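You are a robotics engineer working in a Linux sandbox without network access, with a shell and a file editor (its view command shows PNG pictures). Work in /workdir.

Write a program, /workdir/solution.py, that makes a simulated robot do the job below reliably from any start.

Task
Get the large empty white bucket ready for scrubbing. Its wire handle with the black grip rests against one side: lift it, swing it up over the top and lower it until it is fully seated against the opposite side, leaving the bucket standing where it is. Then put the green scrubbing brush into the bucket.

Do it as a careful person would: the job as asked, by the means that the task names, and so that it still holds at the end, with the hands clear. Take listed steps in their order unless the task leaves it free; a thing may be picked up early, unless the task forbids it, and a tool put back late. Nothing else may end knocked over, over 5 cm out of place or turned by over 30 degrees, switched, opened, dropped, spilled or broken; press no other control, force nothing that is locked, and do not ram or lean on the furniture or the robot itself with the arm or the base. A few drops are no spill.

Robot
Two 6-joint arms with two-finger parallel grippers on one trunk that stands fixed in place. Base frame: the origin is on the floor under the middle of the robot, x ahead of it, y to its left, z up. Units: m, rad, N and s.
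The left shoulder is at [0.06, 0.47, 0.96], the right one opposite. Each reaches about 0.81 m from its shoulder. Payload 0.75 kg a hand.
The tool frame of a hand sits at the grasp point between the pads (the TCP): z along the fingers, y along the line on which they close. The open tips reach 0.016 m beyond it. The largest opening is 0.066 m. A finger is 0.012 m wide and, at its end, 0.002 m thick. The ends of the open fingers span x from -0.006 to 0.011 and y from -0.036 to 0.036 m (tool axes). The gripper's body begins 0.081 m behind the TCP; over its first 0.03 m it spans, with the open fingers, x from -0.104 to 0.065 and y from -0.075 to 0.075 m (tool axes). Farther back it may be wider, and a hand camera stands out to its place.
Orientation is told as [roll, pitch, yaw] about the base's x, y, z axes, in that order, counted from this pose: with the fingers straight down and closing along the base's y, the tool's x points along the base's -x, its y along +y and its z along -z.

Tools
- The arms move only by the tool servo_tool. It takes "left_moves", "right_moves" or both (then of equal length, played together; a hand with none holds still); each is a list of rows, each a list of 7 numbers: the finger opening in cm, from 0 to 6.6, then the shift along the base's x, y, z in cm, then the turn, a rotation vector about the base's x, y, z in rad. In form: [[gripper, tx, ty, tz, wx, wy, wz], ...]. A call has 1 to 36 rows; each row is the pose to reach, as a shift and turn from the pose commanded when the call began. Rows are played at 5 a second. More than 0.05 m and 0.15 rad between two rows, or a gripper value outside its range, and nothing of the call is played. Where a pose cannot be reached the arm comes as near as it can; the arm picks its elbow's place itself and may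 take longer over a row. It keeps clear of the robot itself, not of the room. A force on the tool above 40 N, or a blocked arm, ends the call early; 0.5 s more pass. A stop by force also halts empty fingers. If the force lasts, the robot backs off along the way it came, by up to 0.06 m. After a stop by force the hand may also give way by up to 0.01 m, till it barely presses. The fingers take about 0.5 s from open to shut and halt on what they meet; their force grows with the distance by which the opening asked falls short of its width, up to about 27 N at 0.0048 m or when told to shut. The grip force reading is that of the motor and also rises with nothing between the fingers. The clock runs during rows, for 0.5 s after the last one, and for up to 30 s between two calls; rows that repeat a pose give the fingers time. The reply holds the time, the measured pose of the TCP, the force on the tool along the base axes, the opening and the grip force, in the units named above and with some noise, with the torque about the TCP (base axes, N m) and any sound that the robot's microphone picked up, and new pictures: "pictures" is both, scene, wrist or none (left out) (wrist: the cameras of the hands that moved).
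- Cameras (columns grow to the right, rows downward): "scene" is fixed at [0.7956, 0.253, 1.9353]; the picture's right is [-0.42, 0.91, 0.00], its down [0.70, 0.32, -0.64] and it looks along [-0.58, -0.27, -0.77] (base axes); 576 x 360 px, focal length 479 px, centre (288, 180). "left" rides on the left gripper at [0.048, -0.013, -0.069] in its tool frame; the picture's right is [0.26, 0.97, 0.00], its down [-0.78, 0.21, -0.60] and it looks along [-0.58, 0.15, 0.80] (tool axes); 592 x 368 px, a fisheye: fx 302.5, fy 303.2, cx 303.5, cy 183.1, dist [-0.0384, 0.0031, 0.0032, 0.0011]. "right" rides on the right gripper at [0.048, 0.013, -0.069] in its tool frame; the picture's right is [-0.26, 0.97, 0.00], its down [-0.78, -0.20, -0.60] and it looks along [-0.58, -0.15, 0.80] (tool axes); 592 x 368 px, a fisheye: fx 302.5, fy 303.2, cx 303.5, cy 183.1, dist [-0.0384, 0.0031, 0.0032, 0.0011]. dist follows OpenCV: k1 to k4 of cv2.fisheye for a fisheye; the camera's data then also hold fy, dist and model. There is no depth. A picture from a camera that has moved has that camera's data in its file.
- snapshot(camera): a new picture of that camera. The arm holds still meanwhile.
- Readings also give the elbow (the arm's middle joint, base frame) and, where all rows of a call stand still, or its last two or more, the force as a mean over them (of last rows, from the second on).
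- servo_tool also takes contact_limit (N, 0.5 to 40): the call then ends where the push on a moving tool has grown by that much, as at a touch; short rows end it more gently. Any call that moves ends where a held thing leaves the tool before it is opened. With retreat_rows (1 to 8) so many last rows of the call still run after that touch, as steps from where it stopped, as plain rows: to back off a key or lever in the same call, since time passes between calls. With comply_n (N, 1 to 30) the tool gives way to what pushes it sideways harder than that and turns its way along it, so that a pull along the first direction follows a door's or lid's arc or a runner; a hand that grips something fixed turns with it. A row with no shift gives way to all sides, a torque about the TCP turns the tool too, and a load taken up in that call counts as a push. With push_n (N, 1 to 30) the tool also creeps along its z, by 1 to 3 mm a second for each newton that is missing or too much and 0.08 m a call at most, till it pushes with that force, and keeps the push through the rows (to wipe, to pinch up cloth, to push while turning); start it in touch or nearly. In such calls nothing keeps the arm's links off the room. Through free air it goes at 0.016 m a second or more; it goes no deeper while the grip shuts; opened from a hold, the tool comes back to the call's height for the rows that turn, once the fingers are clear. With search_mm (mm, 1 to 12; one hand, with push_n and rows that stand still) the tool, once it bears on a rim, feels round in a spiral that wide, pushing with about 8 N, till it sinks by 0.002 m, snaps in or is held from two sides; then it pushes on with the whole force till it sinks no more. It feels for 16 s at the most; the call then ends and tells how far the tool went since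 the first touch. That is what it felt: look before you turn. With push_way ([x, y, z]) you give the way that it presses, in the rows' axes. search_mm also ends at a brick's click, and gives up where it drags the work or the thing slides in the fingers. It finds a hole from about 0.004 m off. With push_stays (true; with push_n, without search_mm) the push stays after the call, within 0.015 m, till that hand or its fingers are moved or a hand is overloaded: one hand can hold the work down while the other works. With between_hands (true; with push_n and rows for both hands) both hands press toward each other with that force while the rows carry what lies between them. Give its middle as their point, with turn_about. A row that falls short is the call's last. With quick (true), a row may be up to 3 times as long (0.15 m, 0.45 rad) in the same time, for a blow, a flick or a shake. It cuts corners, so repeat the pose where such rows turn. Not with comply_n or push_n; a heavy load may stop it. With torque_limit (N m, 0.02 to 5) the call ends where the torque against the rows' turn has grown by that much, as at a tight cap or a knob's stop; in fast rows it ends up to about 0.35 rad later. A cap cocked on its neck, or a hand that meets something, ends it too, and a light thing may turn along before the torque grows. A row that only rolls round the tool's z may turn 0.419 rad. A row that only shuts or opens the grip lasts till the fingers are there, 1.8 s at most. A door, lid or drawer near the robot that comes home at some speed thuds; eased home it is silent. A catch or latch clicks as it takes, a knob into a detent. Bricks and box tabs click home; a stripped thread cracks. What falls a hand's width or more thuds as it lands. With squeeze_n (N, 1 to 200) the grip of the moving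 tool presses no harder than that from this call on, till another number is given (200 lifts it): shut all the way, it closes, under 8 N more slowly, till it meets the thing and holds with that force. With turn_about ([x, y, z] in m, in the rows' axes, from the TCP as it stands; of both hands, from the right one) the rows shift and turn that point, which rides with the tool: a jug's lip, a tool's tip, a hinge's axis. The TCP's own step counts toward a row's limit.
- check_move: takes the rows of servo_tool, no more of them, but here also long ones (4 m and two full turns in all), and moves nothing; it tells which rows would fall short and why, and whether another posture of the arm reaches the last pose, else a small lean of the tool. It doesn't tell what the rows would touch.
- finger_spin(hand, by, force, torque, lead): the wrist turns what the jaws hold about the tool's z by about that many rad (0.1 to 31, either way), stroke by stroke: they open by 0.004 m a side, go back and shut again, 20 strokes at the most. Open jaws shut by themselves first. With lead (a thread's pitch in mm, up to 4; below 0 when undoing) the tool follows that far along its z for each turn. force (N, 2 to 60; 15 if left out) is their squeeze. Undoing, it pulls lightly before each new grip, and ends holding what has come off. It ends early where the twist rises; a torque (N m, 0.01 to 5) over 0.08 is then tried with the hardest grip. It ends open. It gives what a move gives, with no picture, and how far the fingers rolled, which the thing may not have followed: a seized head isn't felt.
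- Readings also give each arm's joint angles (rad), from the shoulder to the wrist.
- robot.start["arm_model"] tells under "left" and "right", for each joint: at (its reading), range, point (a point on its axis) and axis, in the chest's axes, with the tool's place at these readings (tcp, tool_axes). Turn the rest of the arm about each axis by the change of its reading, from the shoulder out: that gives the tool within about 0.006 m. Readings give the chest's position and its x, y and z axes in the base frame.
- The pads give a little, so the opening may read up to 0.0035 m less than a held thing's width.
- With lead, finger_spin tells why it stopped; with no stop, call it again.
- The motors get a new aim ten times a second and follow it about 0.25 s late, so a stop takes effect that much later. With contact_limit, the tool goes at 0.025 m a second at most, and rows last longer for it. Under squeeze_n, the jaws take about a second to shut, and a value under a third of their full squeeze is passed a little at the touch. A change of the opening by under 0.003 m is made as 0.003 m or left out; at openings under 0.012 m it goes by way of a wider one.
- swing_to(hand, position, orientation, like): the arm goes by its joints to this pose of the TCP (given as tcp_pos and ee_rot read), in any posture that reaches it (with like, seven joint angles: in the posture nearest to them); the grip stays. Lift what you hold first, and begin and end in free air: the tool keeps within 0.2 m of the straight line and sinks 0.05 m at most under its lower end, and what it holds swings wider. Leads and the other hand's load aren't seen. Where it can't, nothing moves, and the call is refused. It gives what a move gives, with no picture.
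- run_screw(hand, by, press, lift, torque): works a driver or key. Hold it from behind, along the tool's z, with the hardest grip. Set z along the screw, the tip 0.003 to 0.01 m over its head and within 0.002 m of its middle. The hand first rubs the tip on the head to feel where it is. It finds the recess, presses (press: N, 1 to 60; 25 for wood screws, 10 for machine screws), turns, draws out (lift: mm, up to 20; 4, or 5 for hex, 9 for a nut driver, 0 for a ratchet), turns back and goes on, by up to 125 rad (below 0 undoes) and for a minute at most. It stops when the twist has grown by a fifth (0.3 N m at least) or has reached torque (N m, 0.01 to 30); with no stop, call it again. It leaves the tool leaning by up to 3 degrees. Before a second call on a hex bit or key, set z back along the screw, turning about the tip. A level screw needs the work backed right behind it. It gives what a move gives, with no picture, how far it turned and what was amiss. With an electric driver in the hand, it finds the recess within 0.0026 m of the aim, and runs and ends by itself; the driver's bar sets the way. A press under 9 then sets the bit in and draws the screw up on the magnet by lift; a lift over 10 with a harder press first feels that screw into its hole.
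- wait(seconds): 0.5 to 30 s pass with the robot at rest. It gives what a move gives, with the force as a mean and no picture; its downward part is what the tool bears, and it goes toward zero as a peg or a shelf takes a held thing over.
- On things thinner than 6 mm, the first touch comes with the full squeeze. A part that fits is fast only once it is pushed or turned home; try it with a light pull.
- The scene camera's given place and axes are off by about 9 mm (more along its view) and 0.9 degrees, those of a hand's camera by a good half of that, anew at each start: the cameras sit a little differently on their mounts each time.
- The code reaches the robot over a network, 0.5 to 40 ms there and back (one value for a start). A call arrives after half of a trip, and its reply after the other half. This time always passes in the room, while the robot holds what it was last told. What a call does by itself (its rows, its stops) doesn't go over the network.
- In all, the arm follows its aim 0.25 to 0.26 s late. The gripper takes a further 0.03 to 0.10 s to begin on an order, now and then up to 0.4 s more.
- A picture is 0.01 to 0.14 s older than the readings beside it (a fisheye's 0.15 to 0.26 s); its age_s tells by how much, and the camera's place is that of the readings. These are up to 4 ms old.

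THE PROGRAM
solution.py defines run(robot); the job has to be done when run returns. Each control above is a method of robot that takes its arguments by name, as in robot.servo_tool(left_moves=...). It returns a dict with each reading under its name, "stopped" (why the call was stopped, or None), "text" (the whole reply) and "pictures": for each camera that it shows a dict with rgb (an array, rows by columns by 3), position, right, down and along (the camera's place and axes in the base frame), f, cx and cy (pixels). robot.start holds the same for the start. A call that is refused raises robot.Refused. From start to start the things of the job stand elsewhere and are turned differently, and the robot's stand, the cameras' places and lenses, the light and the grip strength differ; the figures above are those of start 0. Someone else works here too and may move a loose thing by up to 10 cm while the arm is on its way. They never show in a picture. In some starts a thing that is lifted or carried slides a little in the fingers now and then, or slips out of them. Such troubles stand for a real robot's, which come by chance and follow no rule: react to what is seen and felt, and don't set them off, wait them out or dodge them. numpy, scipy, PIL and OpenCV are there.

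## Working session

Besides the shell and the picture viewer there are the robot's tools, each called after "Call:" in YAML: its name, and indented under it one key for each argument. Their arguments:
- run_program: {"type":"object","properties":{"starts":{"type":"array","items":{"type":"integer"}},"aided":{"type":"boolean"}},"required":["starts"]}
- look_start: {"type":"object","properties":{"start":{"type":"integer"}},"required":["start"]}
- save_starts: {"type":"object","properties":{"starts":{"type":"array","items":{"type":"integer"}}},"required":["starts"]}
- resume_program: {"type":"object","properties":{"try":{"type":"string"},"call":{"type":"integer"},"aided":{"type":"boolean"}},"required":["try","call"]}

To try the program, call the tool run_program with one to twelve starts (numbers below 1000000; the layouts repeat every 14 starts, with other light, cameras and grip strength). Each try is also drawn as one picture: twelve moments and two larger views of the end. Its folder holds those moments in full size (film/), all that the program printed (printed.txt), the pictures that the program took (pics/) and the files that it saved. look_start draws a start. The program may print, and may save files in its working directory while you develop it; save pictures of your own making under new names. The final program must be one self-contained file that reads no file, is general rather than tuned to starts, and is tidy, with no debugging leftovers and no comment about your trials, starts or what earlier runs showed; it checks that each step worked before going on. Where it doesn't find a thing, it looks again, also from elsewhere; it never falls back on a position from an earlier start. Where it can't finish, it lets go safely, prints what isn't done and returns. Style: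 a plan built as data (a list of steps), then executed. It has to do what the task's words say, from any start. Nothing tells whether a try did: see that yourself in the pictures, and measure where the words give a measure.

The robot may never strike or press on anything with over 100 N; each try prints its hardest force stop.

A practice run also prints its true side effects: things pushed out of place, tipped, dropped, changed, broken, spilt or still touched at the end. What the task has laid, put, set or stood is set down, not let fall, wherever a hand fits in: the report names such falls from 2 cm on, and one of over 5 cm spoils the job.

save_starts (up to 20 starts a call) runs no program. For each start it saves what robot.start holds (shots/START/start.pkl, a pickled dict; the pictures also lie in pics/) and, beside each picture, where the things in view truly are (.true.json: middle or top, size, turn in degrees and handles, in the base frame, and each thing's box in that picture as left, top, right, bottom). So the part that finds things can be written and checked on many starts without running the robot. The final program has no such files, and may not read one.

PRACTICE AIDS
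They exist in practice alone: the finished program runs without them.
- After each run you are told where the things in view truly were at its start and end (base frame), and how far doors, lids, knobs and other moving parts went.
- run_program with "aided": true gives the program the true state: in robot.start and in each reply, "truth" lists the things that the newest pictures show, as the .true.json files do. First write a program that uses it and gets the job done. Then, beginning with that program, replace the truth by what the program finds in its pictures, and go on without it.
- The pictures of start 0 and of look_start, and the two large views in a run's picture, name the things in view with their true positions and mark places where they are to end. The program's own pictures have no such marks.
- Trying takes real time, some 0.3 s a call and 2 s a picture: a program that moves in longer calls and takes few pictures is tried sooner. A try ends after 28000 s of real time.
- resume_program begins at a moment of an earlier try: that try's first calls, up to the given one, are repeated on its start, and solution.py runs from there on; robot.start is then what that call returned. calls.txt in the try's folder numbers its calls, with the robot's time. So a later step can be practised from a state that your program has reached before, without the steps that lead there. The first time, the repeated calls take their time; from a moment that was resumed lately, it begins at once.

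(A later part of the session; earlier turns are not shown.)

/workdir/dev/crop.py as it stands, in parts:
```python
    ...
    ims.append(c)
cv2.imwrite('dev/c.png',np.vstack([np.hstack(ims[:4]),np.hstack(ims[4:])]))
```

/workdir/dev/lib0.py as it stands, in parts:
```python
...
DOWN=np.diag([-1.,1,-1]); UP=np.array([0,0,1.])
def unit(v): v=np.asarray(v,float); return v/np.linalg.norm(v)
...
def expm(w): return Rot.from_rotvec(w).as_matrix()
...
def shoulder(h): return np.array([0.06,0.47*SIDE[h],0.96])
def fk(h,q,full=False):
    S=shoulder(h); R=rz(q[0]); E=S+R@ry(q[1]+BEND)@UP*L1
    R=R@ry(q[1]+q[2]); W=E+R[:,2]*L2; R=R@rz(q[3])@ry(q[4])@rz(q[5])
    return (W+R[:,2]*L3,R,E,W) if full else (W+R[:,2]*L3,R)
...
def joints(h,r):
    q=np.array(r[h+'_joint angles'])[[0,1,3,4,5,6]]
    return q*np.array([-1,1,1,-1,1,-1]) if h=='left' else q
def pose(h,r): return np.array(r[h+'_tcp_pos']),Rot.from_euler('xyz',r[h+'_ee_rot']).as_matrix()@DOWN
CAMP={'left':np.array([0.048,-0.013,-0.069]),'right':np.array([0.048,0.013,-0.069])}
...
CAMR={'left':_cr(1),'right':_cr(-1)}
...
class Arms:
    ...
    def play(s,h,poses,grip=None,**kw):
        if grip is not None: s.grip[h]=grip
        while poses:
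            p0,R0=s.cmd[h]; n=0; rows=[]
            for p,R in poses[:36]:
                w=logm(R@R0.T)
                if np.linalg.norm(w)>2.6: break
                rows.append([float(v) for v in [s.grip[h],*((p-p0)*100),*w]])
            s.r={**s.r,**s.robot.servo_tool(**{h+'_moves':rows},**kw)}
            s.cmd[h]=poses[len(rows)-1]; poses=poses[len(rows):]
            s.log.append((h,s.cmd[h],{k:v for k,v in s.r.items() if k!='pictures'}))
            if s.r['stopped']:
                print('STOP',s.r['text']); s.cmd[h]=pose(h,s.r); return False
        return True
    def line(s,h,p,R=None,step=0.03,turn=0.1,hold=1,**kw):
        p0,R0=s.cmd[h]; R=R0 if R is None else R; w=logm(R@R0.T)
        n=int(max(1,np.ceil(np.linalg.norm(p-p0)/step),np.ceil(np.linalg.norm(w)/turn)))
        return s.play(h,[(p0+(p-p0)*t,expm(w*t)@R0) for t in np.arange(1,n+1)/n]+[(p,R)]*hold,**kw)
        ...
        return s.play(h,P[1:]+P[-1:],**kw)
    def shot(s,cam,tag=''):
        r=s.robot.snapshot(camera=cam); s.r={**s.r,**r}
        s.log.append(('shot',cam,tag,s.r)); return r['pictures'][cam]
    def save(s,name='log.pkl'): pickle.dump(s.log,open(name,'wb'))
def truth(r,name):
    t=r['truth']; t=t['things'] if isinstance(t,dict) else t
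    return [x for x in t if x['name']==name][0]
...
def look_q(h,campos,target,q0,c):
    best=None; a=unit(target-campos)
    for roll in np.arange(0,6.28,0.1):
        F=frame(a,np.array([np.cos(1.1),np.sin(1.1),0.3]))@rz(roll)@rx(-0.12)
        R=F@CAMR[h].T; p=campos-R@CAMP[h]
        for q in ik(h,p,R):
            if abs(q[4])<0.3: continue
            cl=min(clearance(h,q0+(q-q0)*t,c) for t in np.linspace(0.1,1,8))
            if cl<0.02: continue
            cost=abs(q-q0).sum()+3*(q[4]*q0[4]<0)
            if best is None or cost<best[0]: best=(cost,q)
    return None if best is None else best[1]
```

View /workdir/runs/004_start0/film.png

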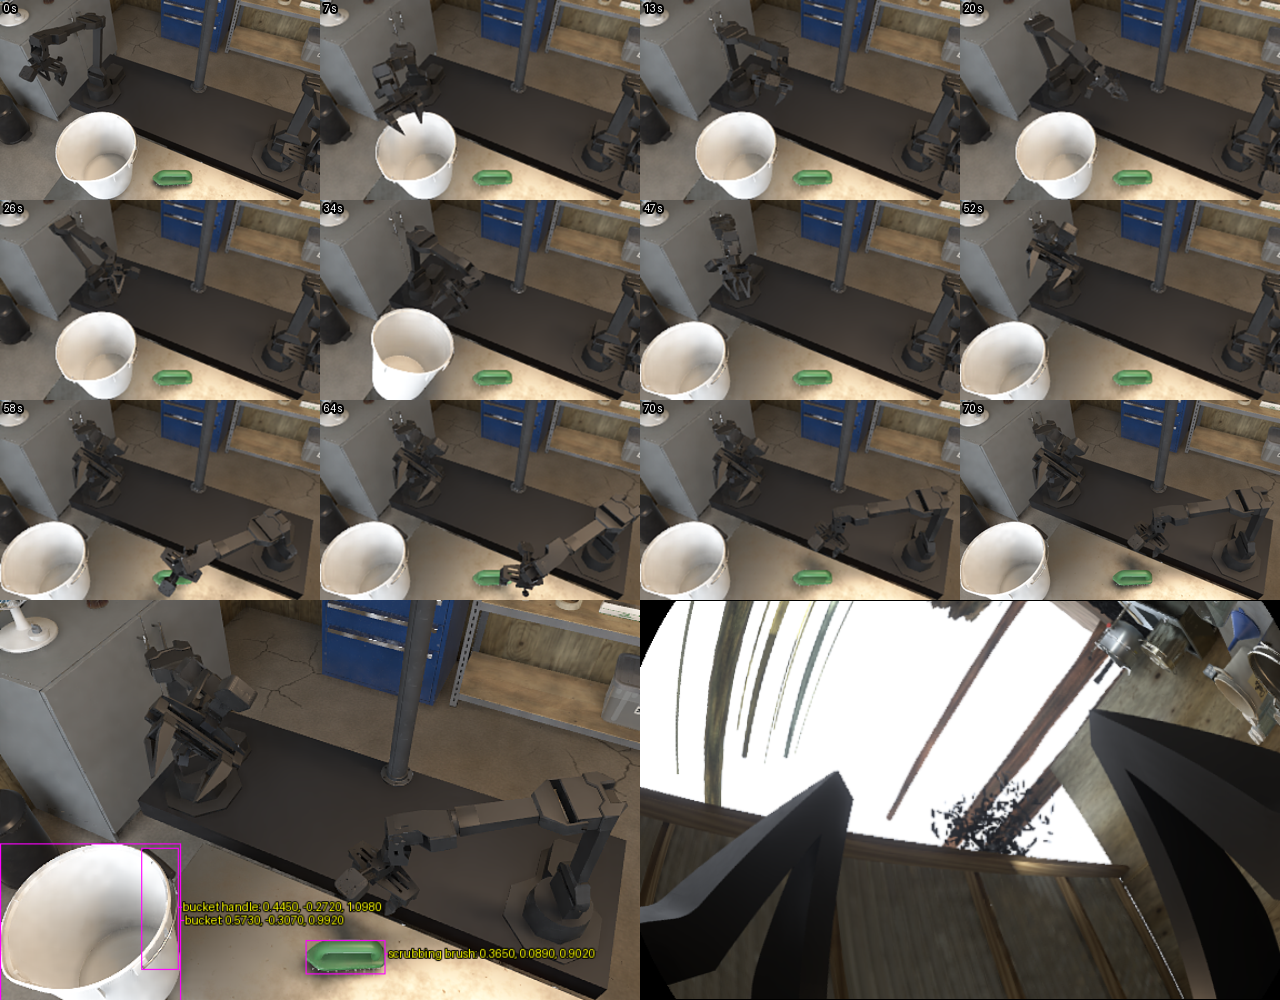

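```bash
cd /workdir; cat > dev/sheet.py <<'E'
import cv2,sys,numpy as np,glob,os
def sheet(ims,out='dev/c.png',cols=3,scale=1.0):
    h=max(i.shape[0] for i in ims); w=max(i.shape[1] for i in ims)
    ims=[cv2.copyMakeBorder(i,0,h-i.shape[0],0,w-i.shape[1],0) for i in ims]
    while len(ims)%cols: ims.append(np.zeros_like(ims[0]))
    S=np.vstack([np.hstack(ims[i:i+cols]) for i in range(0,len(ims),cols)])
    if scale!=1: S=cv2.resize(S,None,fx=scale,fy=scale,interpolation=cv2.INTER_AREA if scale<1 else cv2.INTER_CUBIC)
    cv2.imwrite(out,S)
if __name__=='__main__':
    cols=int(sys.argv[1]); sc=float(sys.argv[2]); ims=[]
    for f in sys.argv[3:]:
        im=cv2.imread(f); cv2.putText(im,os.path.basename(f)[:-4],(5,20),0,0.6,(0,0,255),2); ims.append(im)
    sheet(ims,cols=cols,scale=sc)
E
R=runs/004_start0/pics; ls $R | grep png | tr '\n' ' '; python3 dev/sheet.py 3 1 $R/002_right.png $R/004_right.png $R/006_right.png $R/008_right.png $R/010_right.png $R/012_right.png $(ls $R/*_left.png | tail -4|head -3)
```

```text
000_left.png 000_right.png 000_scene.png 002_right.png 004_right.png 007_right.png 009_right.png 012_right.png 014_right.png 020_right.png 022_right.png 024_right.png 028_right.png 032_right.png 034_right.png 038_right.png 043_left.png 046_left.png 048_left.png 051_left.png 054_left.png [ WARN:0@0.025] global loadsave.cpp:275 findDecoder imread_('runs/004_start0/pics/006_right.png'): can't open/read file: check file path/integrity
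[ WARN:0@0.025] global loadsave.cpp:275 findDecoder imread_('runs/004_start0/pics/008_right.png'): can't open/read file: check file path/integrity
[ WARN:0@0.025] global loadsave.cpp:275 findDecoder imread_('runs/004_start0/pics/010_right.png'): can't open/read file: check file path/integrity
Traceback (most recent call last):
  File "/workdir/dev/sheet.py", line 13, in <module>
    sheet(ims,cols=cols,scale=sc)
    ~~~~~^^^^^^^^^^^^^^^^^^^^^^^^
  File "/workdir/dev/sheet.py", line 3, in sheet
    h=max(i.shape[0] for i in ims); w=max(i.shape[1] for i in ims)
  File "/workdir/dev/sheet.py", line 3, in <genexpr>
    h=max(i.shape[0] for i in ims); w=max(i.shape[1] for i in ims)
          ^^^^^^^
AttributeError: 'NoneType' object has no attribute 'shape'
```

View /workdir/dev/c.png

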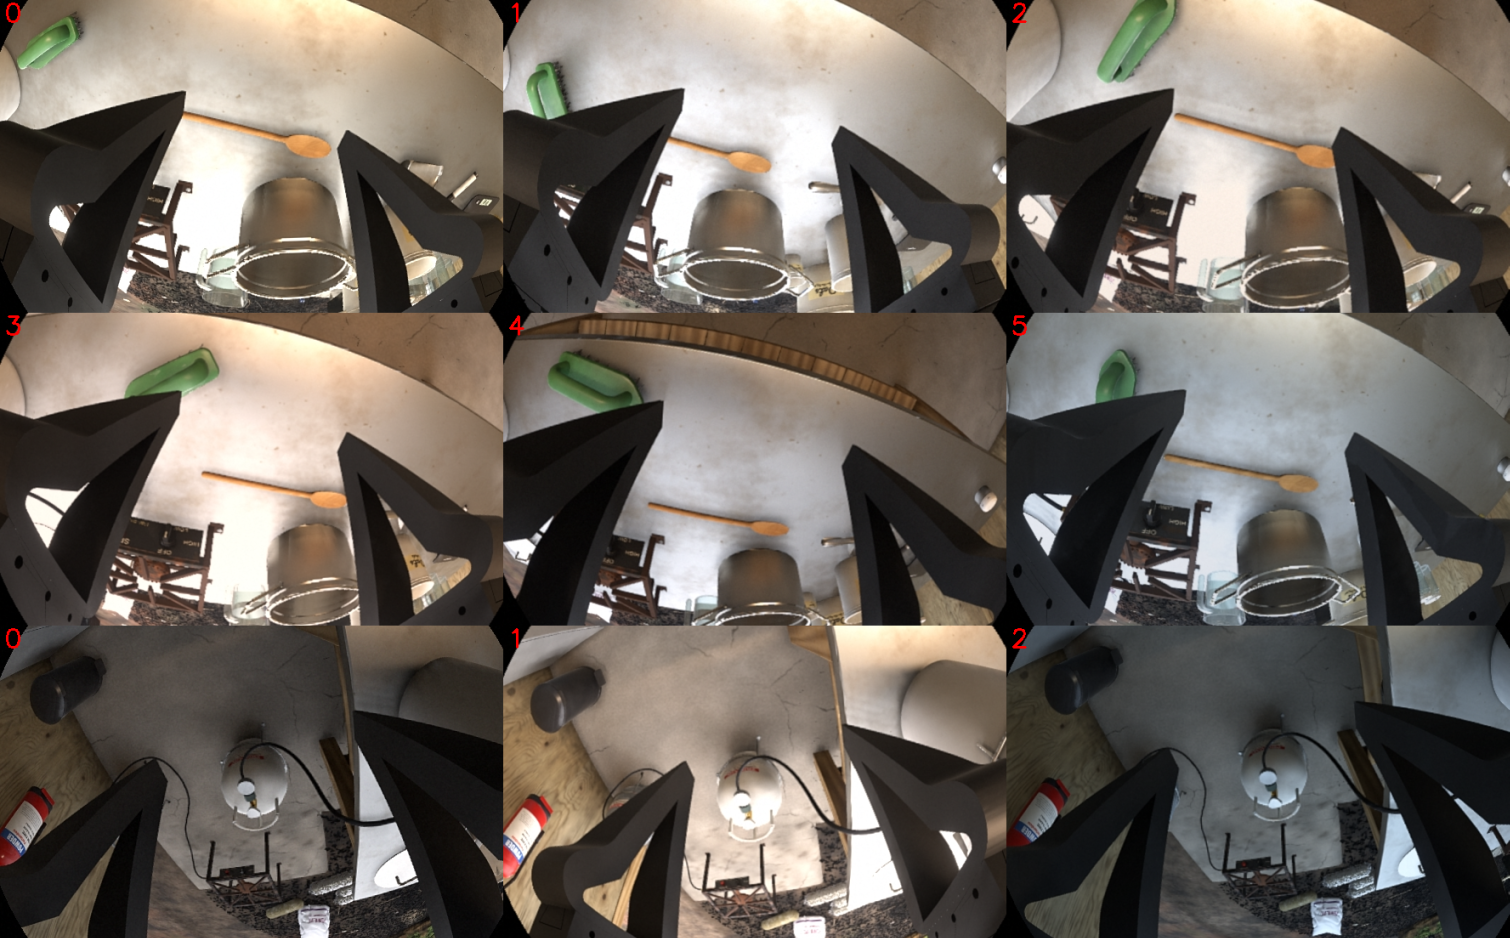

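```bash
cd /workdir; R=runs/004_start0/pics; python3 dev/sheet.py 3 1 $R/0{02,04,07,09,12,14}_right.png $R/0{46,48,54}_left.png
```

```text
(no output)
```

View /workdir/dev/c.png

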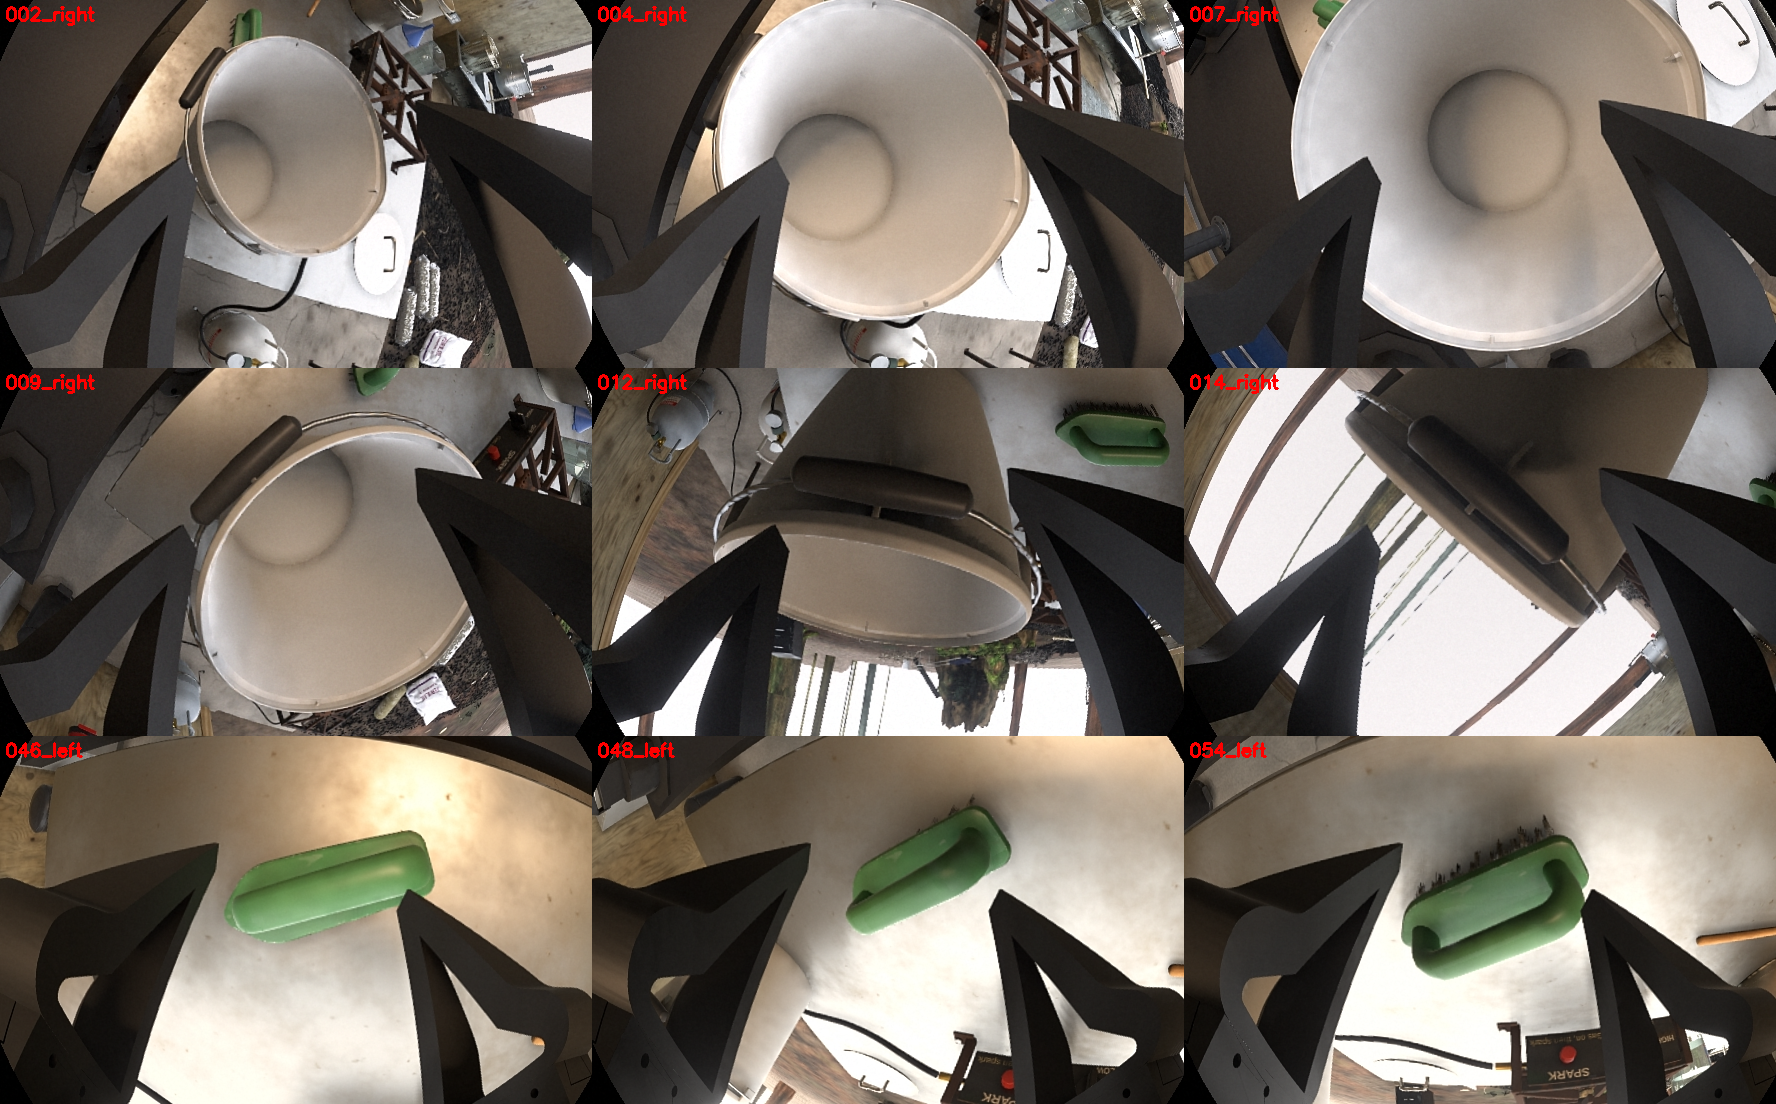

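```bash
cd /workdir; cat > dev/cam0.py <<'E'
import json
class Cam:
    def __init__(s,pic):
        s.p=np.array(pic['position'],float); R=np.c_[pic['right'],pic['down'],pic['along']]; U,_,V=np.linalg.svd(R); s.R=U@V
        s.f=np.array([pic['f'],pic.get('fy',pic['f'])]); s.c=np.array([pic['cx'],pic['cy']]); s.k=pic.get('dist') if pic.get('model')=='fisheye' else None
        s.rgb=pic.get('rgb')
    def moved(s,d):
        import copy
        o=copy.copy(s); o.p=s.p+d[:3]; o.R=expm(d[3:])@s.R; return o
    def warp(s,t): t2=t*t; k=s.k; return t*(1+t2*(k[0]+t2*(k[1]+t2*(k[2]+t2*k[3]))))
    def pix(s,P):
        X=(P-s.p)@s.R
        if s.k is None: return X[...,:2]/np.maximum(X[...,2:],1e-6)*s.f+s.c
        r=np.hypot(X[...,0],X[...,1])+1e-12; t=np.arctan2(r,X[...,2])
        return X[...,:2]*(s.warp(t)/r)[...,None]*s.f+s.c
    def ray(s,uv):
        m=(np.asarray(uv,float)-s.c)/s.f
        if s.k is None: d=np.concatenate([m,np.ones_like(m[...,:1])],-1); d/=np.linalg.norm(d,axis=-1,keepdims=True); return d@s.R.T
        r=np.linalg.norm(m,axis=-1)+1e-12; t=r.copy()
        for _ in range(8): t=t-(s.warp(t)-r)
        return np.concatenate([m*(np.sin(t)/r)[...,None],np.cos(t)[...,None]],-1)@s.R.T
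def loadpic(f):
    d=json.load(open(f[:-4]+'.json')); d['rgb']=cv2.imread(f)[...,::-1].copy(); return d
def dots(im,uv,col,k=1,r=1):
    for u in uv:
        if abs(u).max()<3000: cv2.circle(im,(int((u[0]+.5)*k*8-4),int((u[1]+.5)*k*8-4)),int(r*8),col,-1,cv2.LINE_AA,3)
E
cat > dev/t.py <<'E'
exec(open('dev/lib0.py').read()); exec(open('dev/cam0.py').read())
import sys; sys.path.insert(0,'dev'); from sheet import sheet
c=np.array([0.458,-0.17,0]); ya=np.radians(-92-90); u=np.array([np.cos(ya),np.sin(ya),0]); v=np.cross(UP,u)
t=np.linspace(0,2*np.pi,72,endpoint=False)[:,None]
ims=[]
for n in ['002','004','007','009','012','014']:
    C=Cam(loadpic(f'runs/004_start0/pics/{n}_right.png')); im=C.rgb[...,::-1].copy()
    dots(im,C.pix(c+0.133*(np.cos(t)*u+np.sin(t)*v)+1.125*UP),(0,0,255))
    dots(im,C.pix(c+0.095*(np.cos(t)*u+np.sin(t)*v)+0.865*UP),(255,0,0))
    dots(im,C.pix(c+0.146*u+np.linspace(-.045,.045,10)[:,None]*v+1.097*UP),(0,255,0))
    p=C.p-C.R@CAMR['right'].T@CAMP['right']; R=C.R@CAMR['right'].T
    dots(im,C.pix(p+np.array([[x,y,0.016] for x in(-.006,.006) for y in(-.033,.033)])@R.T),(0,255,255),r=2)
    ims.append(im)
sheet(ims)
E
python3 dev/t.py
```

```text
(no output)
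```

View /workdir/dev/c.png

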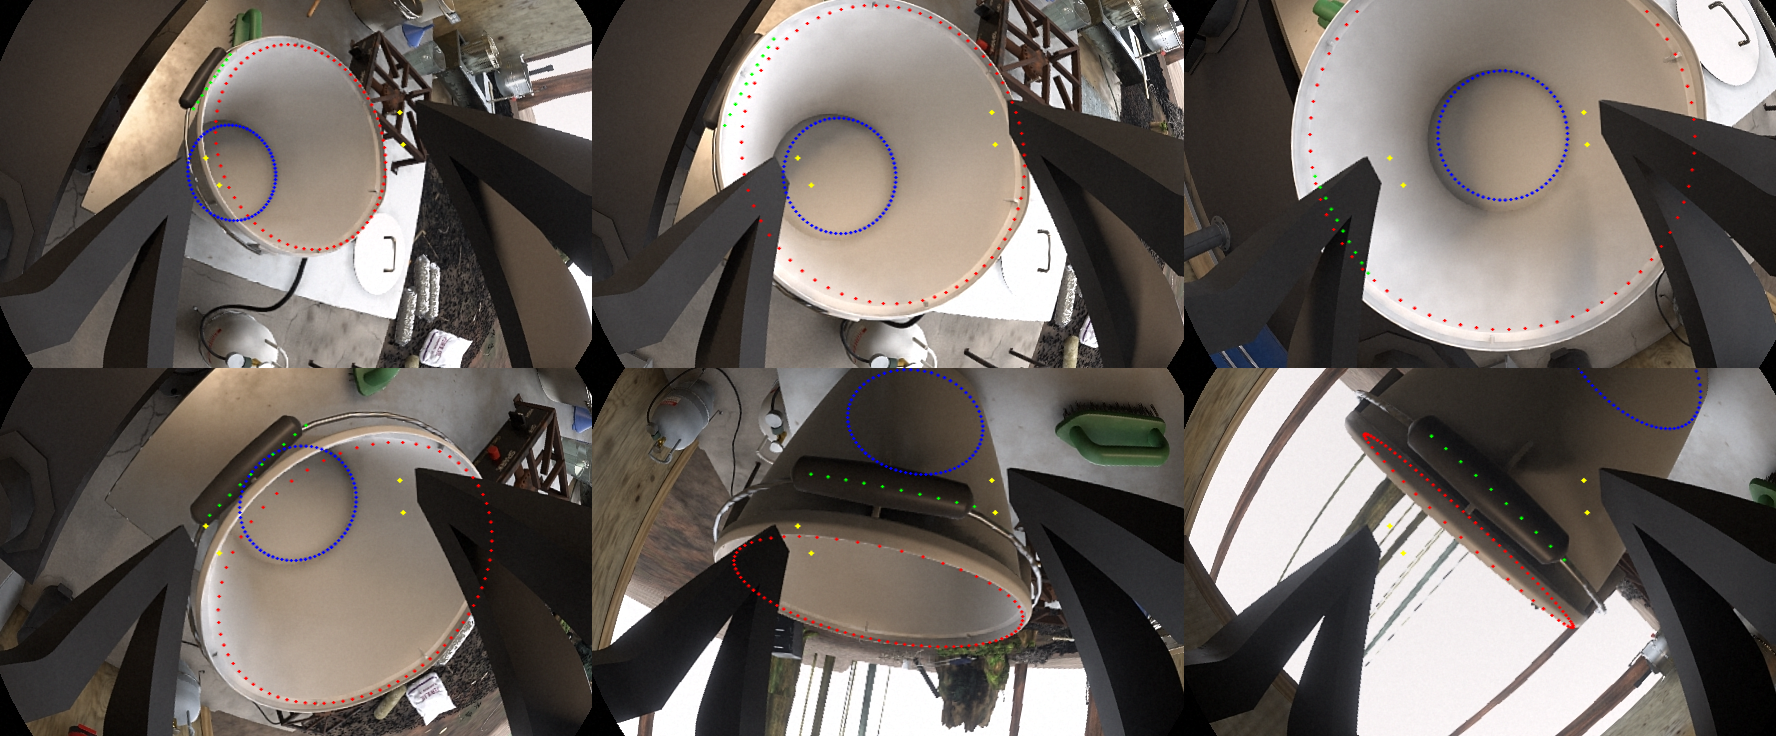

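```bash
cd /workdir; python3 - <<'E'
s=open('dev/lib0.py').read()
s=s.replace("            if s.r['stopped']:\n                print('STOP',s.r['text']);","            if s.r['stopped'] or 'out of reach' in s.r['text']:\n                print('STOP',[l for l in s.r['text'].split('\\n') if 'stop' in l or 'reach' in l]);")
s=s.replace("    def shot(s","""    def swing(s,h,q):
        p,R=fk(h,q); qq=q*np.array([-1,1,1,-1,1,-1]) if h=='left' else q
        try: r=s.robot.swing_to(hand=h,position=p.tolist(),orientation=Rot.from_matrix(R@DOWN).as_euler('xyz').tolist(),like=np.insert(qq,2,0).tolist())
        except s.robot.Refused as e: print('REFUSED',e); return False
        s.r={**s.r,**r}; s.cmd[h]=(p,R); s.log.append((h,s.cmd[h],{k:v for k,v in s.r.items() if k!='pictures'}))
        if r['stopped']: print(r['text'])
        return True
    def shot(s""")
s=s.replace("np.linspace(0.1,1,8)","np.linspace(0.05,1,14)").replace("+3*(q[4]*q0[4]<0)","")
open('dev/lib0.py','w').write(s)
E
cat > dev/e1.py <<'E'
def run(robot):
    A=Arms(robot)
    b=truth(robot.start,'bucket'); c=np.array(b['centre']); c[2]=1.105
    ya=np.radians(b['yaw']-90); u=np.array([np.cos(ya),np.sin(ya),0]); v=np.cross(UP,u)
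    def P(az,r,z): az=np.radians(az); return c+r*(np.cos(az)*u+np.sin(az)*v)+z*UP
    for h,s in (('right',1),('left',-1)):
        for g in (4.0,2.0,0.0,6.6):
            A.play(h,[A.cmd[h]]*3,grip=g); A.shot(h,'g%s'%g)
        qh=joints(h,A.r)
        uu=unit((shoulder(h)-c)*[1,1,0]); a0=np.degrees(np.arctan2(uu@v,uu@u)); print(h,a0)
        views=[((0,.22,.3),(0,0,0)),((0,.3,.14),(0,0,-.03)),((0,.36,.0),(0,0,-.04)),((0,.28,.02),(0,.1,0)),((25*s,.28,.02),(25*s,.1,0)),((25*s,.2,.15),(25*s,.12,0)),((0,.18,.15),(0,.12,0)),((-25*s,.18,.15),(-25*s,.12,0)),((-25*s,.28,.02),(-25*s,.1,0)),((0,.22,.3),(0,0,0))]
        for cp,tg in views:
            q=look_q(h,P(cp[0]+a0,*cp[1:]),P(tg[0]+a0,*tg[1:]),joints(h,A.r),c)
            print(cp,None if q is None else q.round(2))
            if q is None: continue
            if not A.swing(h,q): continue
            print('  err',A.r['time'],(joints(h,A.r)-q).round(3),(pose(h,A.r)[0]-A.cmd[h][0]).round(4))
            A.shot(h,str(cp))
        A.swing(h,qh)
    A.save()
E
cat dev/lib0.py dev/e1.py > solution.py
```

```text
(no output)
```

Call:
run_program:
  starts: [13]
  aided: true

```text
start 13: the program ran to its end; ended at 61 s after 54 calls; force stops 0; side effects: none; picture: runs/005_start13/film.png
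truly, at the start (base frame, m): bucket handle middle [0.399, -0.108, 1.098], turned to 93.0 degrees (shut 93.0, open -93.0); scrubbing brush middle [0.41, 0.336, 0.902], turned 101.0 degrees; bucket middle [0.46, 0.01, 0.992], turned -27.0 degrees; wooden spoon middle [0.545, 0.589, 0.868], turned 88.0 degrees; bench burner knob middle [0.632, 0.428, 0.923], turned to 0.0 degrees (shut 0.0, open 160.0)
truly, at the end (base frame, m): bucket handle middle [0.399, -0.108, 1.098], turned to 93.0 degrees (shut 93.0, open -93.0); scrubbing brush middle [0.41, 0.336, 0.902], turned 101.0 degrees; bucket middle [0.46, 0.01, 0.992], turned -27.0 degrees; wooden spoon middle [0.545, 0.589, 0.868], turned 88.0 degrees; bench burner knob middle [0.632, 0.428, 0.923], turned to 0.0 degrees (shut 0.0, open 160.0); bench burner spark button middle [0.634, 0.32, 0.923], slid to -0.0 (shut 0.0, open 0.006)
truly, parts that move: bucket handle turns from 93 (shut) to -93 (open) degrees: 93 at the start, 93 to 93 on the way, 93 at the end; bench burner knob turns from 0 (shut) to 160 (open) degrees: 0 at the start, 0 to 0 on the way, 0 at the end; bench burner spark button slides from 0 (shut) to 6 (open) mm: -0 at the start, -0 to -0 on the way, -0 at the end
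05571092265202
(0, 0.22, 0.3) [0.59 0.07 0.84 0.65 1.43 1.67]
  err 7.5 [-0.002  0.     0.014 -0.011  0.005 -0.005] [ 0.0023 -0.0011 -0.0069]
(0, 0.3, 0.14) [ 0.58 -0.18  1.48  0.61  1.31  0.13]
  err 9.4 [-0.001  0.029  0.002 -0.002  0.003 -0.003] [ 0.0053  0.0031 -0.0125]
(0, 0.36, 0.0) [ 0.65 -0.55  2.23  0.67  0.63 -0.61]
  err 11.1 [-0.005  0.025 -0.004 -0.002  0.01  -0.004] [ 0.0029  0.001  -0.008 ]
(0, 0.28, 0.02) [ 0.68 -0.28  1.97  0.73  0.62 -0.56]
  err 12.2 [-0.001 -0.003  0.019 -0.012  0.003  0.005] [-0.002  -0.0036 -0.008 ]
(25, 0.28, 0.02) [ 0.52 -0.2   1.89  0.76  0.64 -1.8 ]
  err 13.9 [ 0.004  0.001  0.017 -0.009 -0.001  0.007] [-0.0027 -0.0006 -0.008 ]
(25, 0.2, 0.15) [ 0.45 -0.02  1.52 -2.29 -1.05 -1.37]
  err 18.1 [ 0.001  0.001  0.017  0.004  0.004 -0.001] [-0.0009  0.0002 -0.0068]
(0, 0.18, 0.15) [ 0.66 -0.03  1.45 -2.58 -1.09 -1.4 ]
  err 19.2 [-0.005  0.012  0.02   0.007  0.006  0.001] [ 0.0023 -0.0001 -0.0119]
(-25, 0.18, 0.15) [ 1.25  0.04  1.4  -0.7   1.12 -2.43]
  err 22.4 [-0.003  0.004  0.012 -0.001 -0.004  0.002] [ 0.001  -0.0008 -0.0059]
(-25, 0.28, 0.02) [ 1.4   0.01  1.63  2.19 -1.18 -2.4 ]
  err 26.5 [-0.001  0.02  -0.002  0.001 -0.003 -0.003] [ 0.0011  0.0026 -0.0074]
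(0, 0.22, 0.3) None
left -111.99091309842979
(0, 0.22, 0.3) [-0.55  0.05  0.84 -0.68  1.49 -1.59]
  err 38.1 [0.004 0.005 0.009 0.007 0.012 0.007] [ 0.0033  0.002  -0.0077]
(0, 0.3, 0.14) [-0.52 -0.24  1.56 -0.67  1.3  -0.15]
  err 40.0 [-0.001  0.026  0.    -0.     0.007 -0.006] [ 0.0044 -0.0031 -0.0101]
(0, 0.36, 0.0) [-0.61 -0.6   2.27 -0.67  0.66  0.61]
  err 41.6 [ 0.002  0.021 -0.005  0.004  0.009 -0.002] [ 0.0022 -0.0014 -0.0058]
(0, 0.28, 0.02) [-0.65 -0.33  2.02 -0.74  0.64  0.57]
  err 42.7 [-0.001 -0.004  0.02   0.015  0.004 -0.006] [-0.0031  0.0032 -0.0082]
(-25, 0.28, 0.02) [-0.49 -0.25  1.95 -0.77  0.63  1.85]
  err 44.5 [-0.004  0.     0.016  0.012  0.002 -0.006] [-0.0035  0.0003 -0.0083]
(-25, 0.2, 0.15) [-0.41 -0.06  1.57  2.27 -1.07  1.41]
  err 48.6 [-0.003  0.003  0.015  0.     0.004 -0.001] [-0.001  -0.0005 -0.0069]
(0, 0.18, 0.15) [-0.63 -0.09  1.51  2.58 -1.08  1.39]
  err 49.8 [ 0.003  0.022  0.016 -0.002  0.002 -0.005] [ 0.0041 -0.0012 -0.0162]
(25, 0.18, 0.15) [-1.25 -0.    1.45  0.72  1.13  2.38]
  err 53.0 [ 0.002  0.002  0.016  0.004 -0.008 -0.005] [ 0.0009  0.0004 -0.0061]
(25, 0.28, 0.02) [-1.4  -0.02  1.68 -2.18 -1.2   2.39]
  err 57.1 [ 0.004  0.021 -0.001 -0.003  0.004  0.006] [ 0.0013 -0.0035 -0.0082]
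(0, 0.22, 0.3) None
```

```bash
cd /workdir; R=runs/005_start13/pics; ls $R | grep png | tr '\n' ' '; python3 dev/sheet.py 3 1 $(ls $R/*_right.png | sed -n '8,14p' | sed -n '1,2p;4,5p;7p') $(ls $R/*_left.png | sed -n '9,14p'| sed -n '1,3p;6p')
```

```text
000_left.png 000_right.png 000_scene.png 002_right.png 004_right.png 006_right.png 009_right.png 011_right.png 013_right.png 016_right.png 018_right.png 020_right.png 023_right.png 025_right.png 027_right.png 030_right.png 034_left.png 036_left.png 038_left.png 040_left.png 043_left.png 045_left.png 047_left.png 049_left.png 052_left.png 054_left.png 057_left.png 059_left.png 062_left.png 
```

View /workdir/dev/c.png

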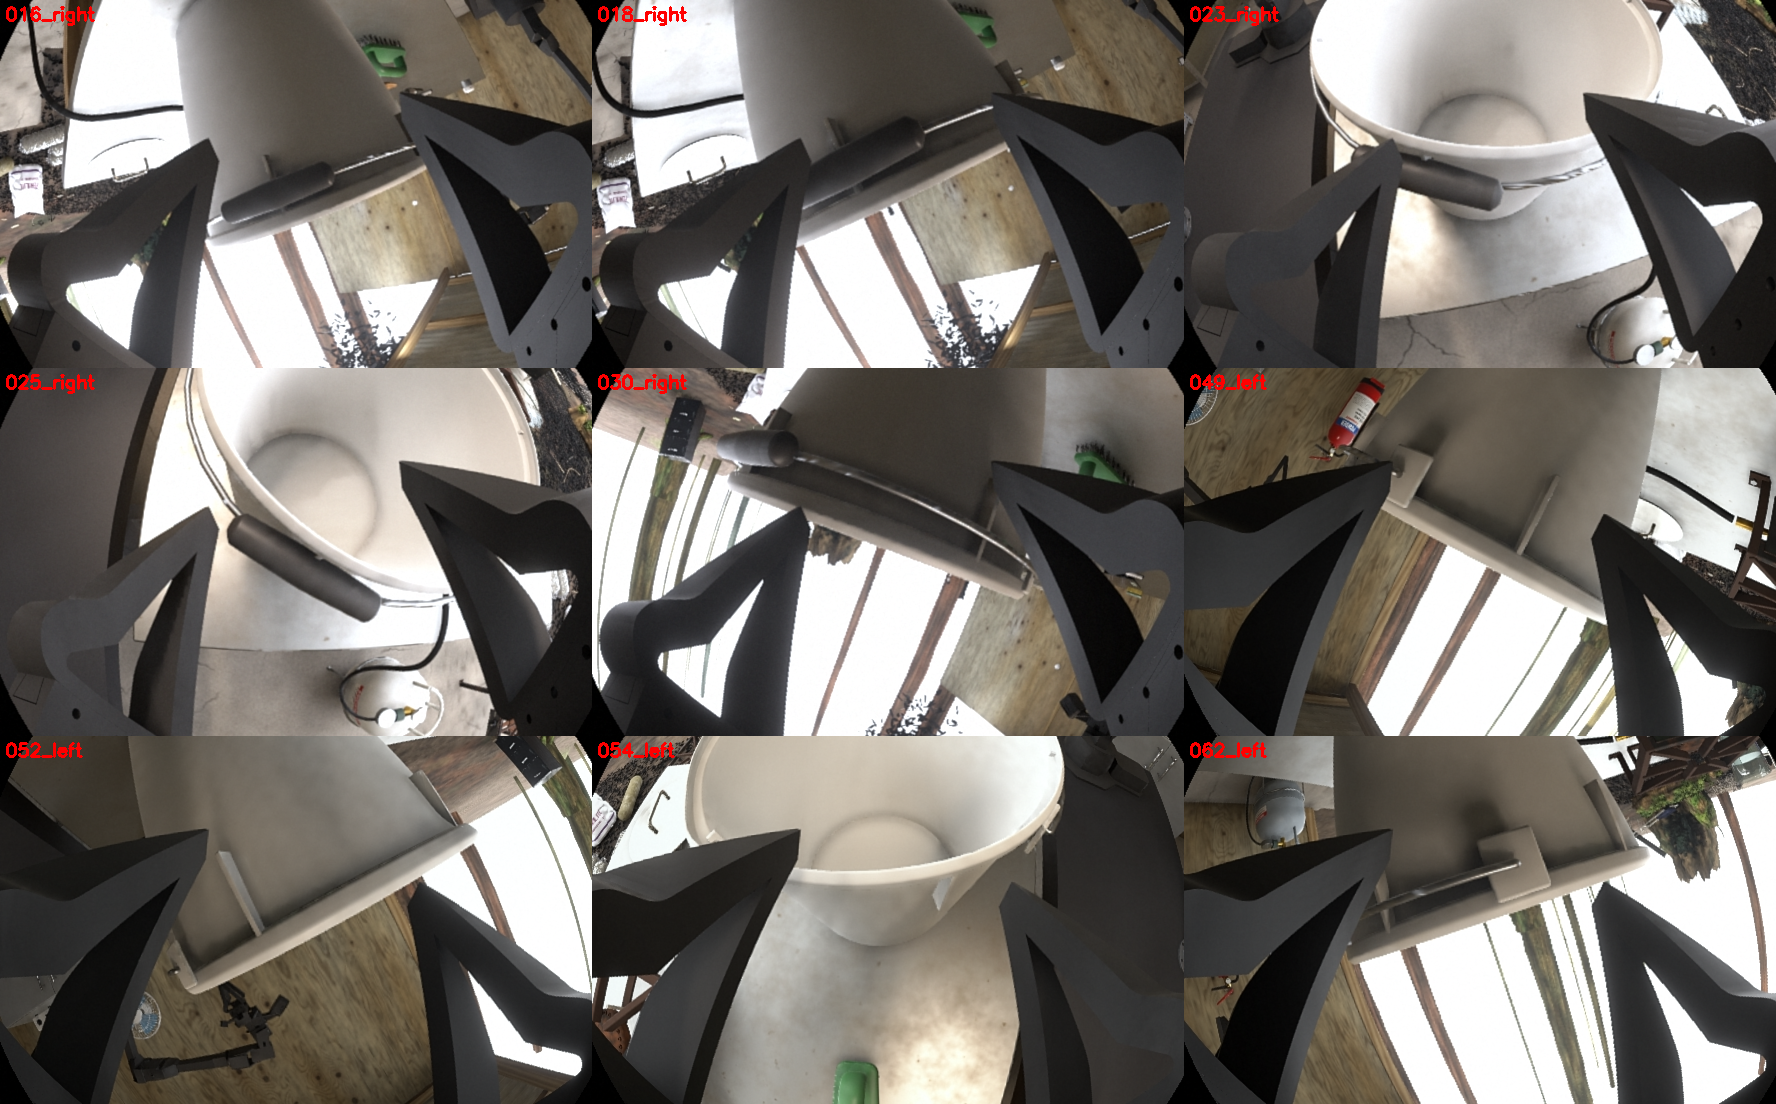

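```bash
cd /workdir; cat > dev/zoom.py <<'E'
import cv2,sys,numpy as np,os
sys.path.insert(0,'dev'); from sheet import sheet
def zoom(f,cx,cy,w,h,k,gamma=1.0,grid=True):
    im=cv2.imread(f) if isinstance(f,str) else f
    M=np.array([[k,0,w/2-k*cx],[0,k,h/2-k*cy]],float)
    c=cv2.warpAffine(im,M,(w,h),flags=cv2.INTER_CUBIC)
    c=(255*(c/255.)**gamma).astype(np.uint8)
    if grid:
        for x in range(0,600,20):
            X=int(k*(x-cx)+w/2)
            if 0<X<w: cv2.line(c,(X,0),(X,6),(0,255,255)); cv2.putText(c,str(x),(X-10,18),0,0.35,(0,255,255))
        for y in range(0,380,20):
            Y=int(k*(y-cy)+h/2)
            if 0<Y<h: cv2.line(c,(0,Y),(6,Y),(0,255,255)); cv2.putText(c,str(y),(8,Y+4),0,0.35,(0,255,255))
    return c
E
cat > dev/t.py <<'E'
import sys; sys.path.insert(0,'dev'); from zoom import *
R='runs/005_start13/pics/'
sheet([zoom(R+'025_right.png',260,130,600,400,2.2,0.9),zoom(R+'062_left.png',330,140,600,400,2.2,0.7),zoom(R+'030_right.png',180,110,600,400,3,0.6),
zoom(R+'002_right.png',310,190,600,400,1.3,0.5),zoom(R+'006_right.png',310,190,600,400,1.3,0.5),zoom(R+'009_right.png',310,170,600,400,2,0.5)])
E
python3 dev/t.py
```

```text
(no output)
```

View /workdir/dev/c.png

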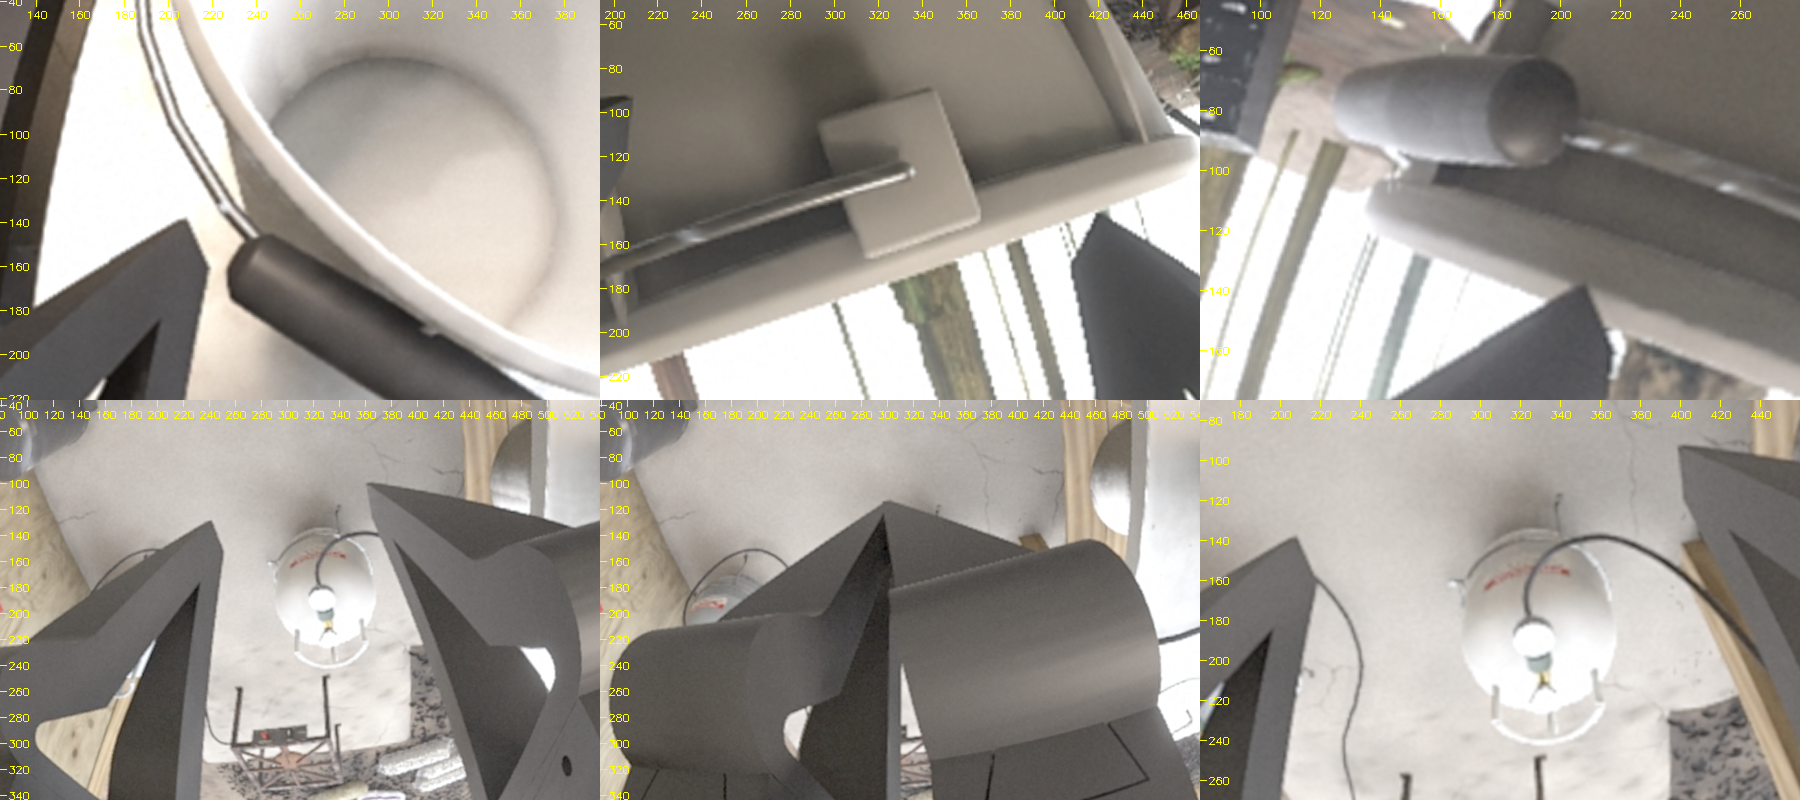

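Call:
save_starts:
  starts: [14,15,16,17,18,19,20,21,22,23,24,25,26,27,28,29,30,31,32,33]

```text
shots/14: start.pkl, pics/000_scene.true.json, pics/000_right.true.json, pics/000_left.true.json
shots/15: start.pkl, pics/000_scene.true.json, pics/000_right.true.json, pics/000_left.true.json
shots/16: start.pkl, pics/000_scene.true.json, pics/000_right.true.json, pics/000_left.true.json
shots/17: start.pkl, pics/000_scene.true.json, pics/000_right.true.json, pics/000_left.true.json
shots/18: start.pkl, pics/000_scene.true.json, pics/000_right.true.json, pics/000_left.true.json
shots/19: start.pkl, pics/000_scene.true.json, pics/000_right.true.json, pics/000_left.true.json
shots/20: start.pkl, pics/000_scene.true.json, pics/000_right.true.json, pics/000_left.true.json
shots/21: start.pkl, pics/000_scene.true.json, pics/000_right.true.json, pics/000_left.true.json
shots/22: start.pkl, pics/000_scene.true.json, pics/000_right.true.json, pics/000_left.true.json
shots/23: start.pkl, pics/000_scene.true.json, pics/000_right.true.json, pics/000_left.true.json
shots/24: start.pkl, pics/000_scene.true.json, pics/000_right.true.json, pics/000_left.true.json
shots/25: start.pkl, pics/000_scene.true.json, pics/000_right.true.json, pics/000_left.true.json
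shots/26: start.pkl, pics/000_scene.true.json, pics/000_right.true.json, pics/000_left.true.json
shots/27: start.pkl, pics/000_scene.true.json, pics/000_right.true.json, pics/000_left.true.json
shots/28: start.pkl, pics/000_scene.true.json, pics/000_right.true.json, pics/000_left.true.json
shots/29: start.pkl, pics/000_scene.true.json, pics/000_right.true.json, pics/000_left.true.json
shots/30: start.pkl, pics/000_scene.true.json, pics/000_right.true.json, pics/000_left.true.json
shots/31: start.pkl, pics/000_scene.true.json, pics/000_right.true.json, pics/000_left.true.json
shots/32: start.pkl, pics/000_scene.true.json, pics/000_right.true.json, pics/000_left.true.json
shots/33: start.pkl, pics/000_scene.true.json, pics/000_right.true.json, pics/000_left.true.json
```

Call:
save_starts:
  starts: [34,35,36,37,38,39,40,41]

```text
shots/34: start.pkl, pics/000_scene.true.json, pics/000_right.true.json, pics/000_left.true.json
shots/35: start.pkl, pics/000_scene.true.json, pics/000_right.true.json, pics/000_left.true.json
shots/36: start.pkl, pics/000_scene.true.json, pics/000_right.true.json, pics/000_left.true.json
shots/37: start.pkl, pics/000_scene.true.json, pics/000_right.true.json, pics/000_left.true.json
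shots/38: start.pkl, pics/000_scene.true.json, pics/000_right.true.json, pics/000_left.true.json
shots/39: start.pkl, pics/000_scene.true.json, pics/000_right.true.json, pics/000_left.true.json
shots/40: start.pkl, pics/000_scene.true.json, pics/000_right.true.json, pics/000_left.true.json
shots/41: start.pkl, pics/000_scene.true.json, pics/000_right.true.json, pics/000_left.true.json
```

```bash
cd /workdir; python3 - <<'E'
import json,cv2,numpy as np,sys
sys.path.insert(0,'dev'); from sheet import sheet
for s in (0,14,28,1,15,29,5,19,33):
    T={t['name']:t for t in json.load(open(f'shots/{s}/pics/000_scene.true.json'))['things']}
    c=json.load(open(f'shots/{s}/pics/000_scene.json'))
    print(s,T['bucket']['centre'],T['bucket']['yaw'],T['scrubbing brush']['centre'],T['scrubbing brush']['yaw'],c['position'],c['f'])
sheet([cv2.putText(cv2.imread(f'shots/{s}/pics/000_scene.png'),str(s),(5,30),0,1.2,(0,0,255),2) for s in range(14,42)],cols=6,scale=0.52)
E
```

```text
0 [0.458, -0.17, 0.992] -92.0 [0.365, 0.089, 0.902] -65.0 [0.7956, 0.253, 1.9353] 478.6
14 [0.458, -0.17, 0.992] -92.0 [0.365, 0.089, 0.902] -65.0 [0.7393, 0.3851, 1.9105] 487.5
28 [0.458, -0.17, 0.992] -92.0 [0.365, 0.089, 0.902] -65.0 [0.9984, -0.2939, 1.7427] 405.2
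1 [0.437, -0.142, 0.992] -88.0 [0.505, 0.128, 0.902] 13.0 [1.0644, 0.2575, 1.6429] 373.9
15 [0.437, -0.142, 0.992] -88.0 [0.505, 0.128, 0.902] 13.0 [0.9142, -0.4453, 1.7137] 402.4
29 [0.437, -0.142, 0.992] -88.0 [0.505, 0.128, 0.902] 13.0 [0.964, 0.0069, 1.8319] 380.2
5 [0.437, -0.084, 0.992] -119.0 [0.431, 0.307, 0.902] 177.0 [-0.1641, 0.4696, 1.7922] 383.3
19 [0.437, -0.084, 0.992] -119.0 [0.431, 0.307, 0.902] 177.0 [0.7836, -0.5989, 1.7177] 390.0
33 [0.437, -0.084, 0.992] -119.0 [0.431, 0.307, 0.902] 177.0 [1.1054, 0.0376, 1.6923] 431.1
```

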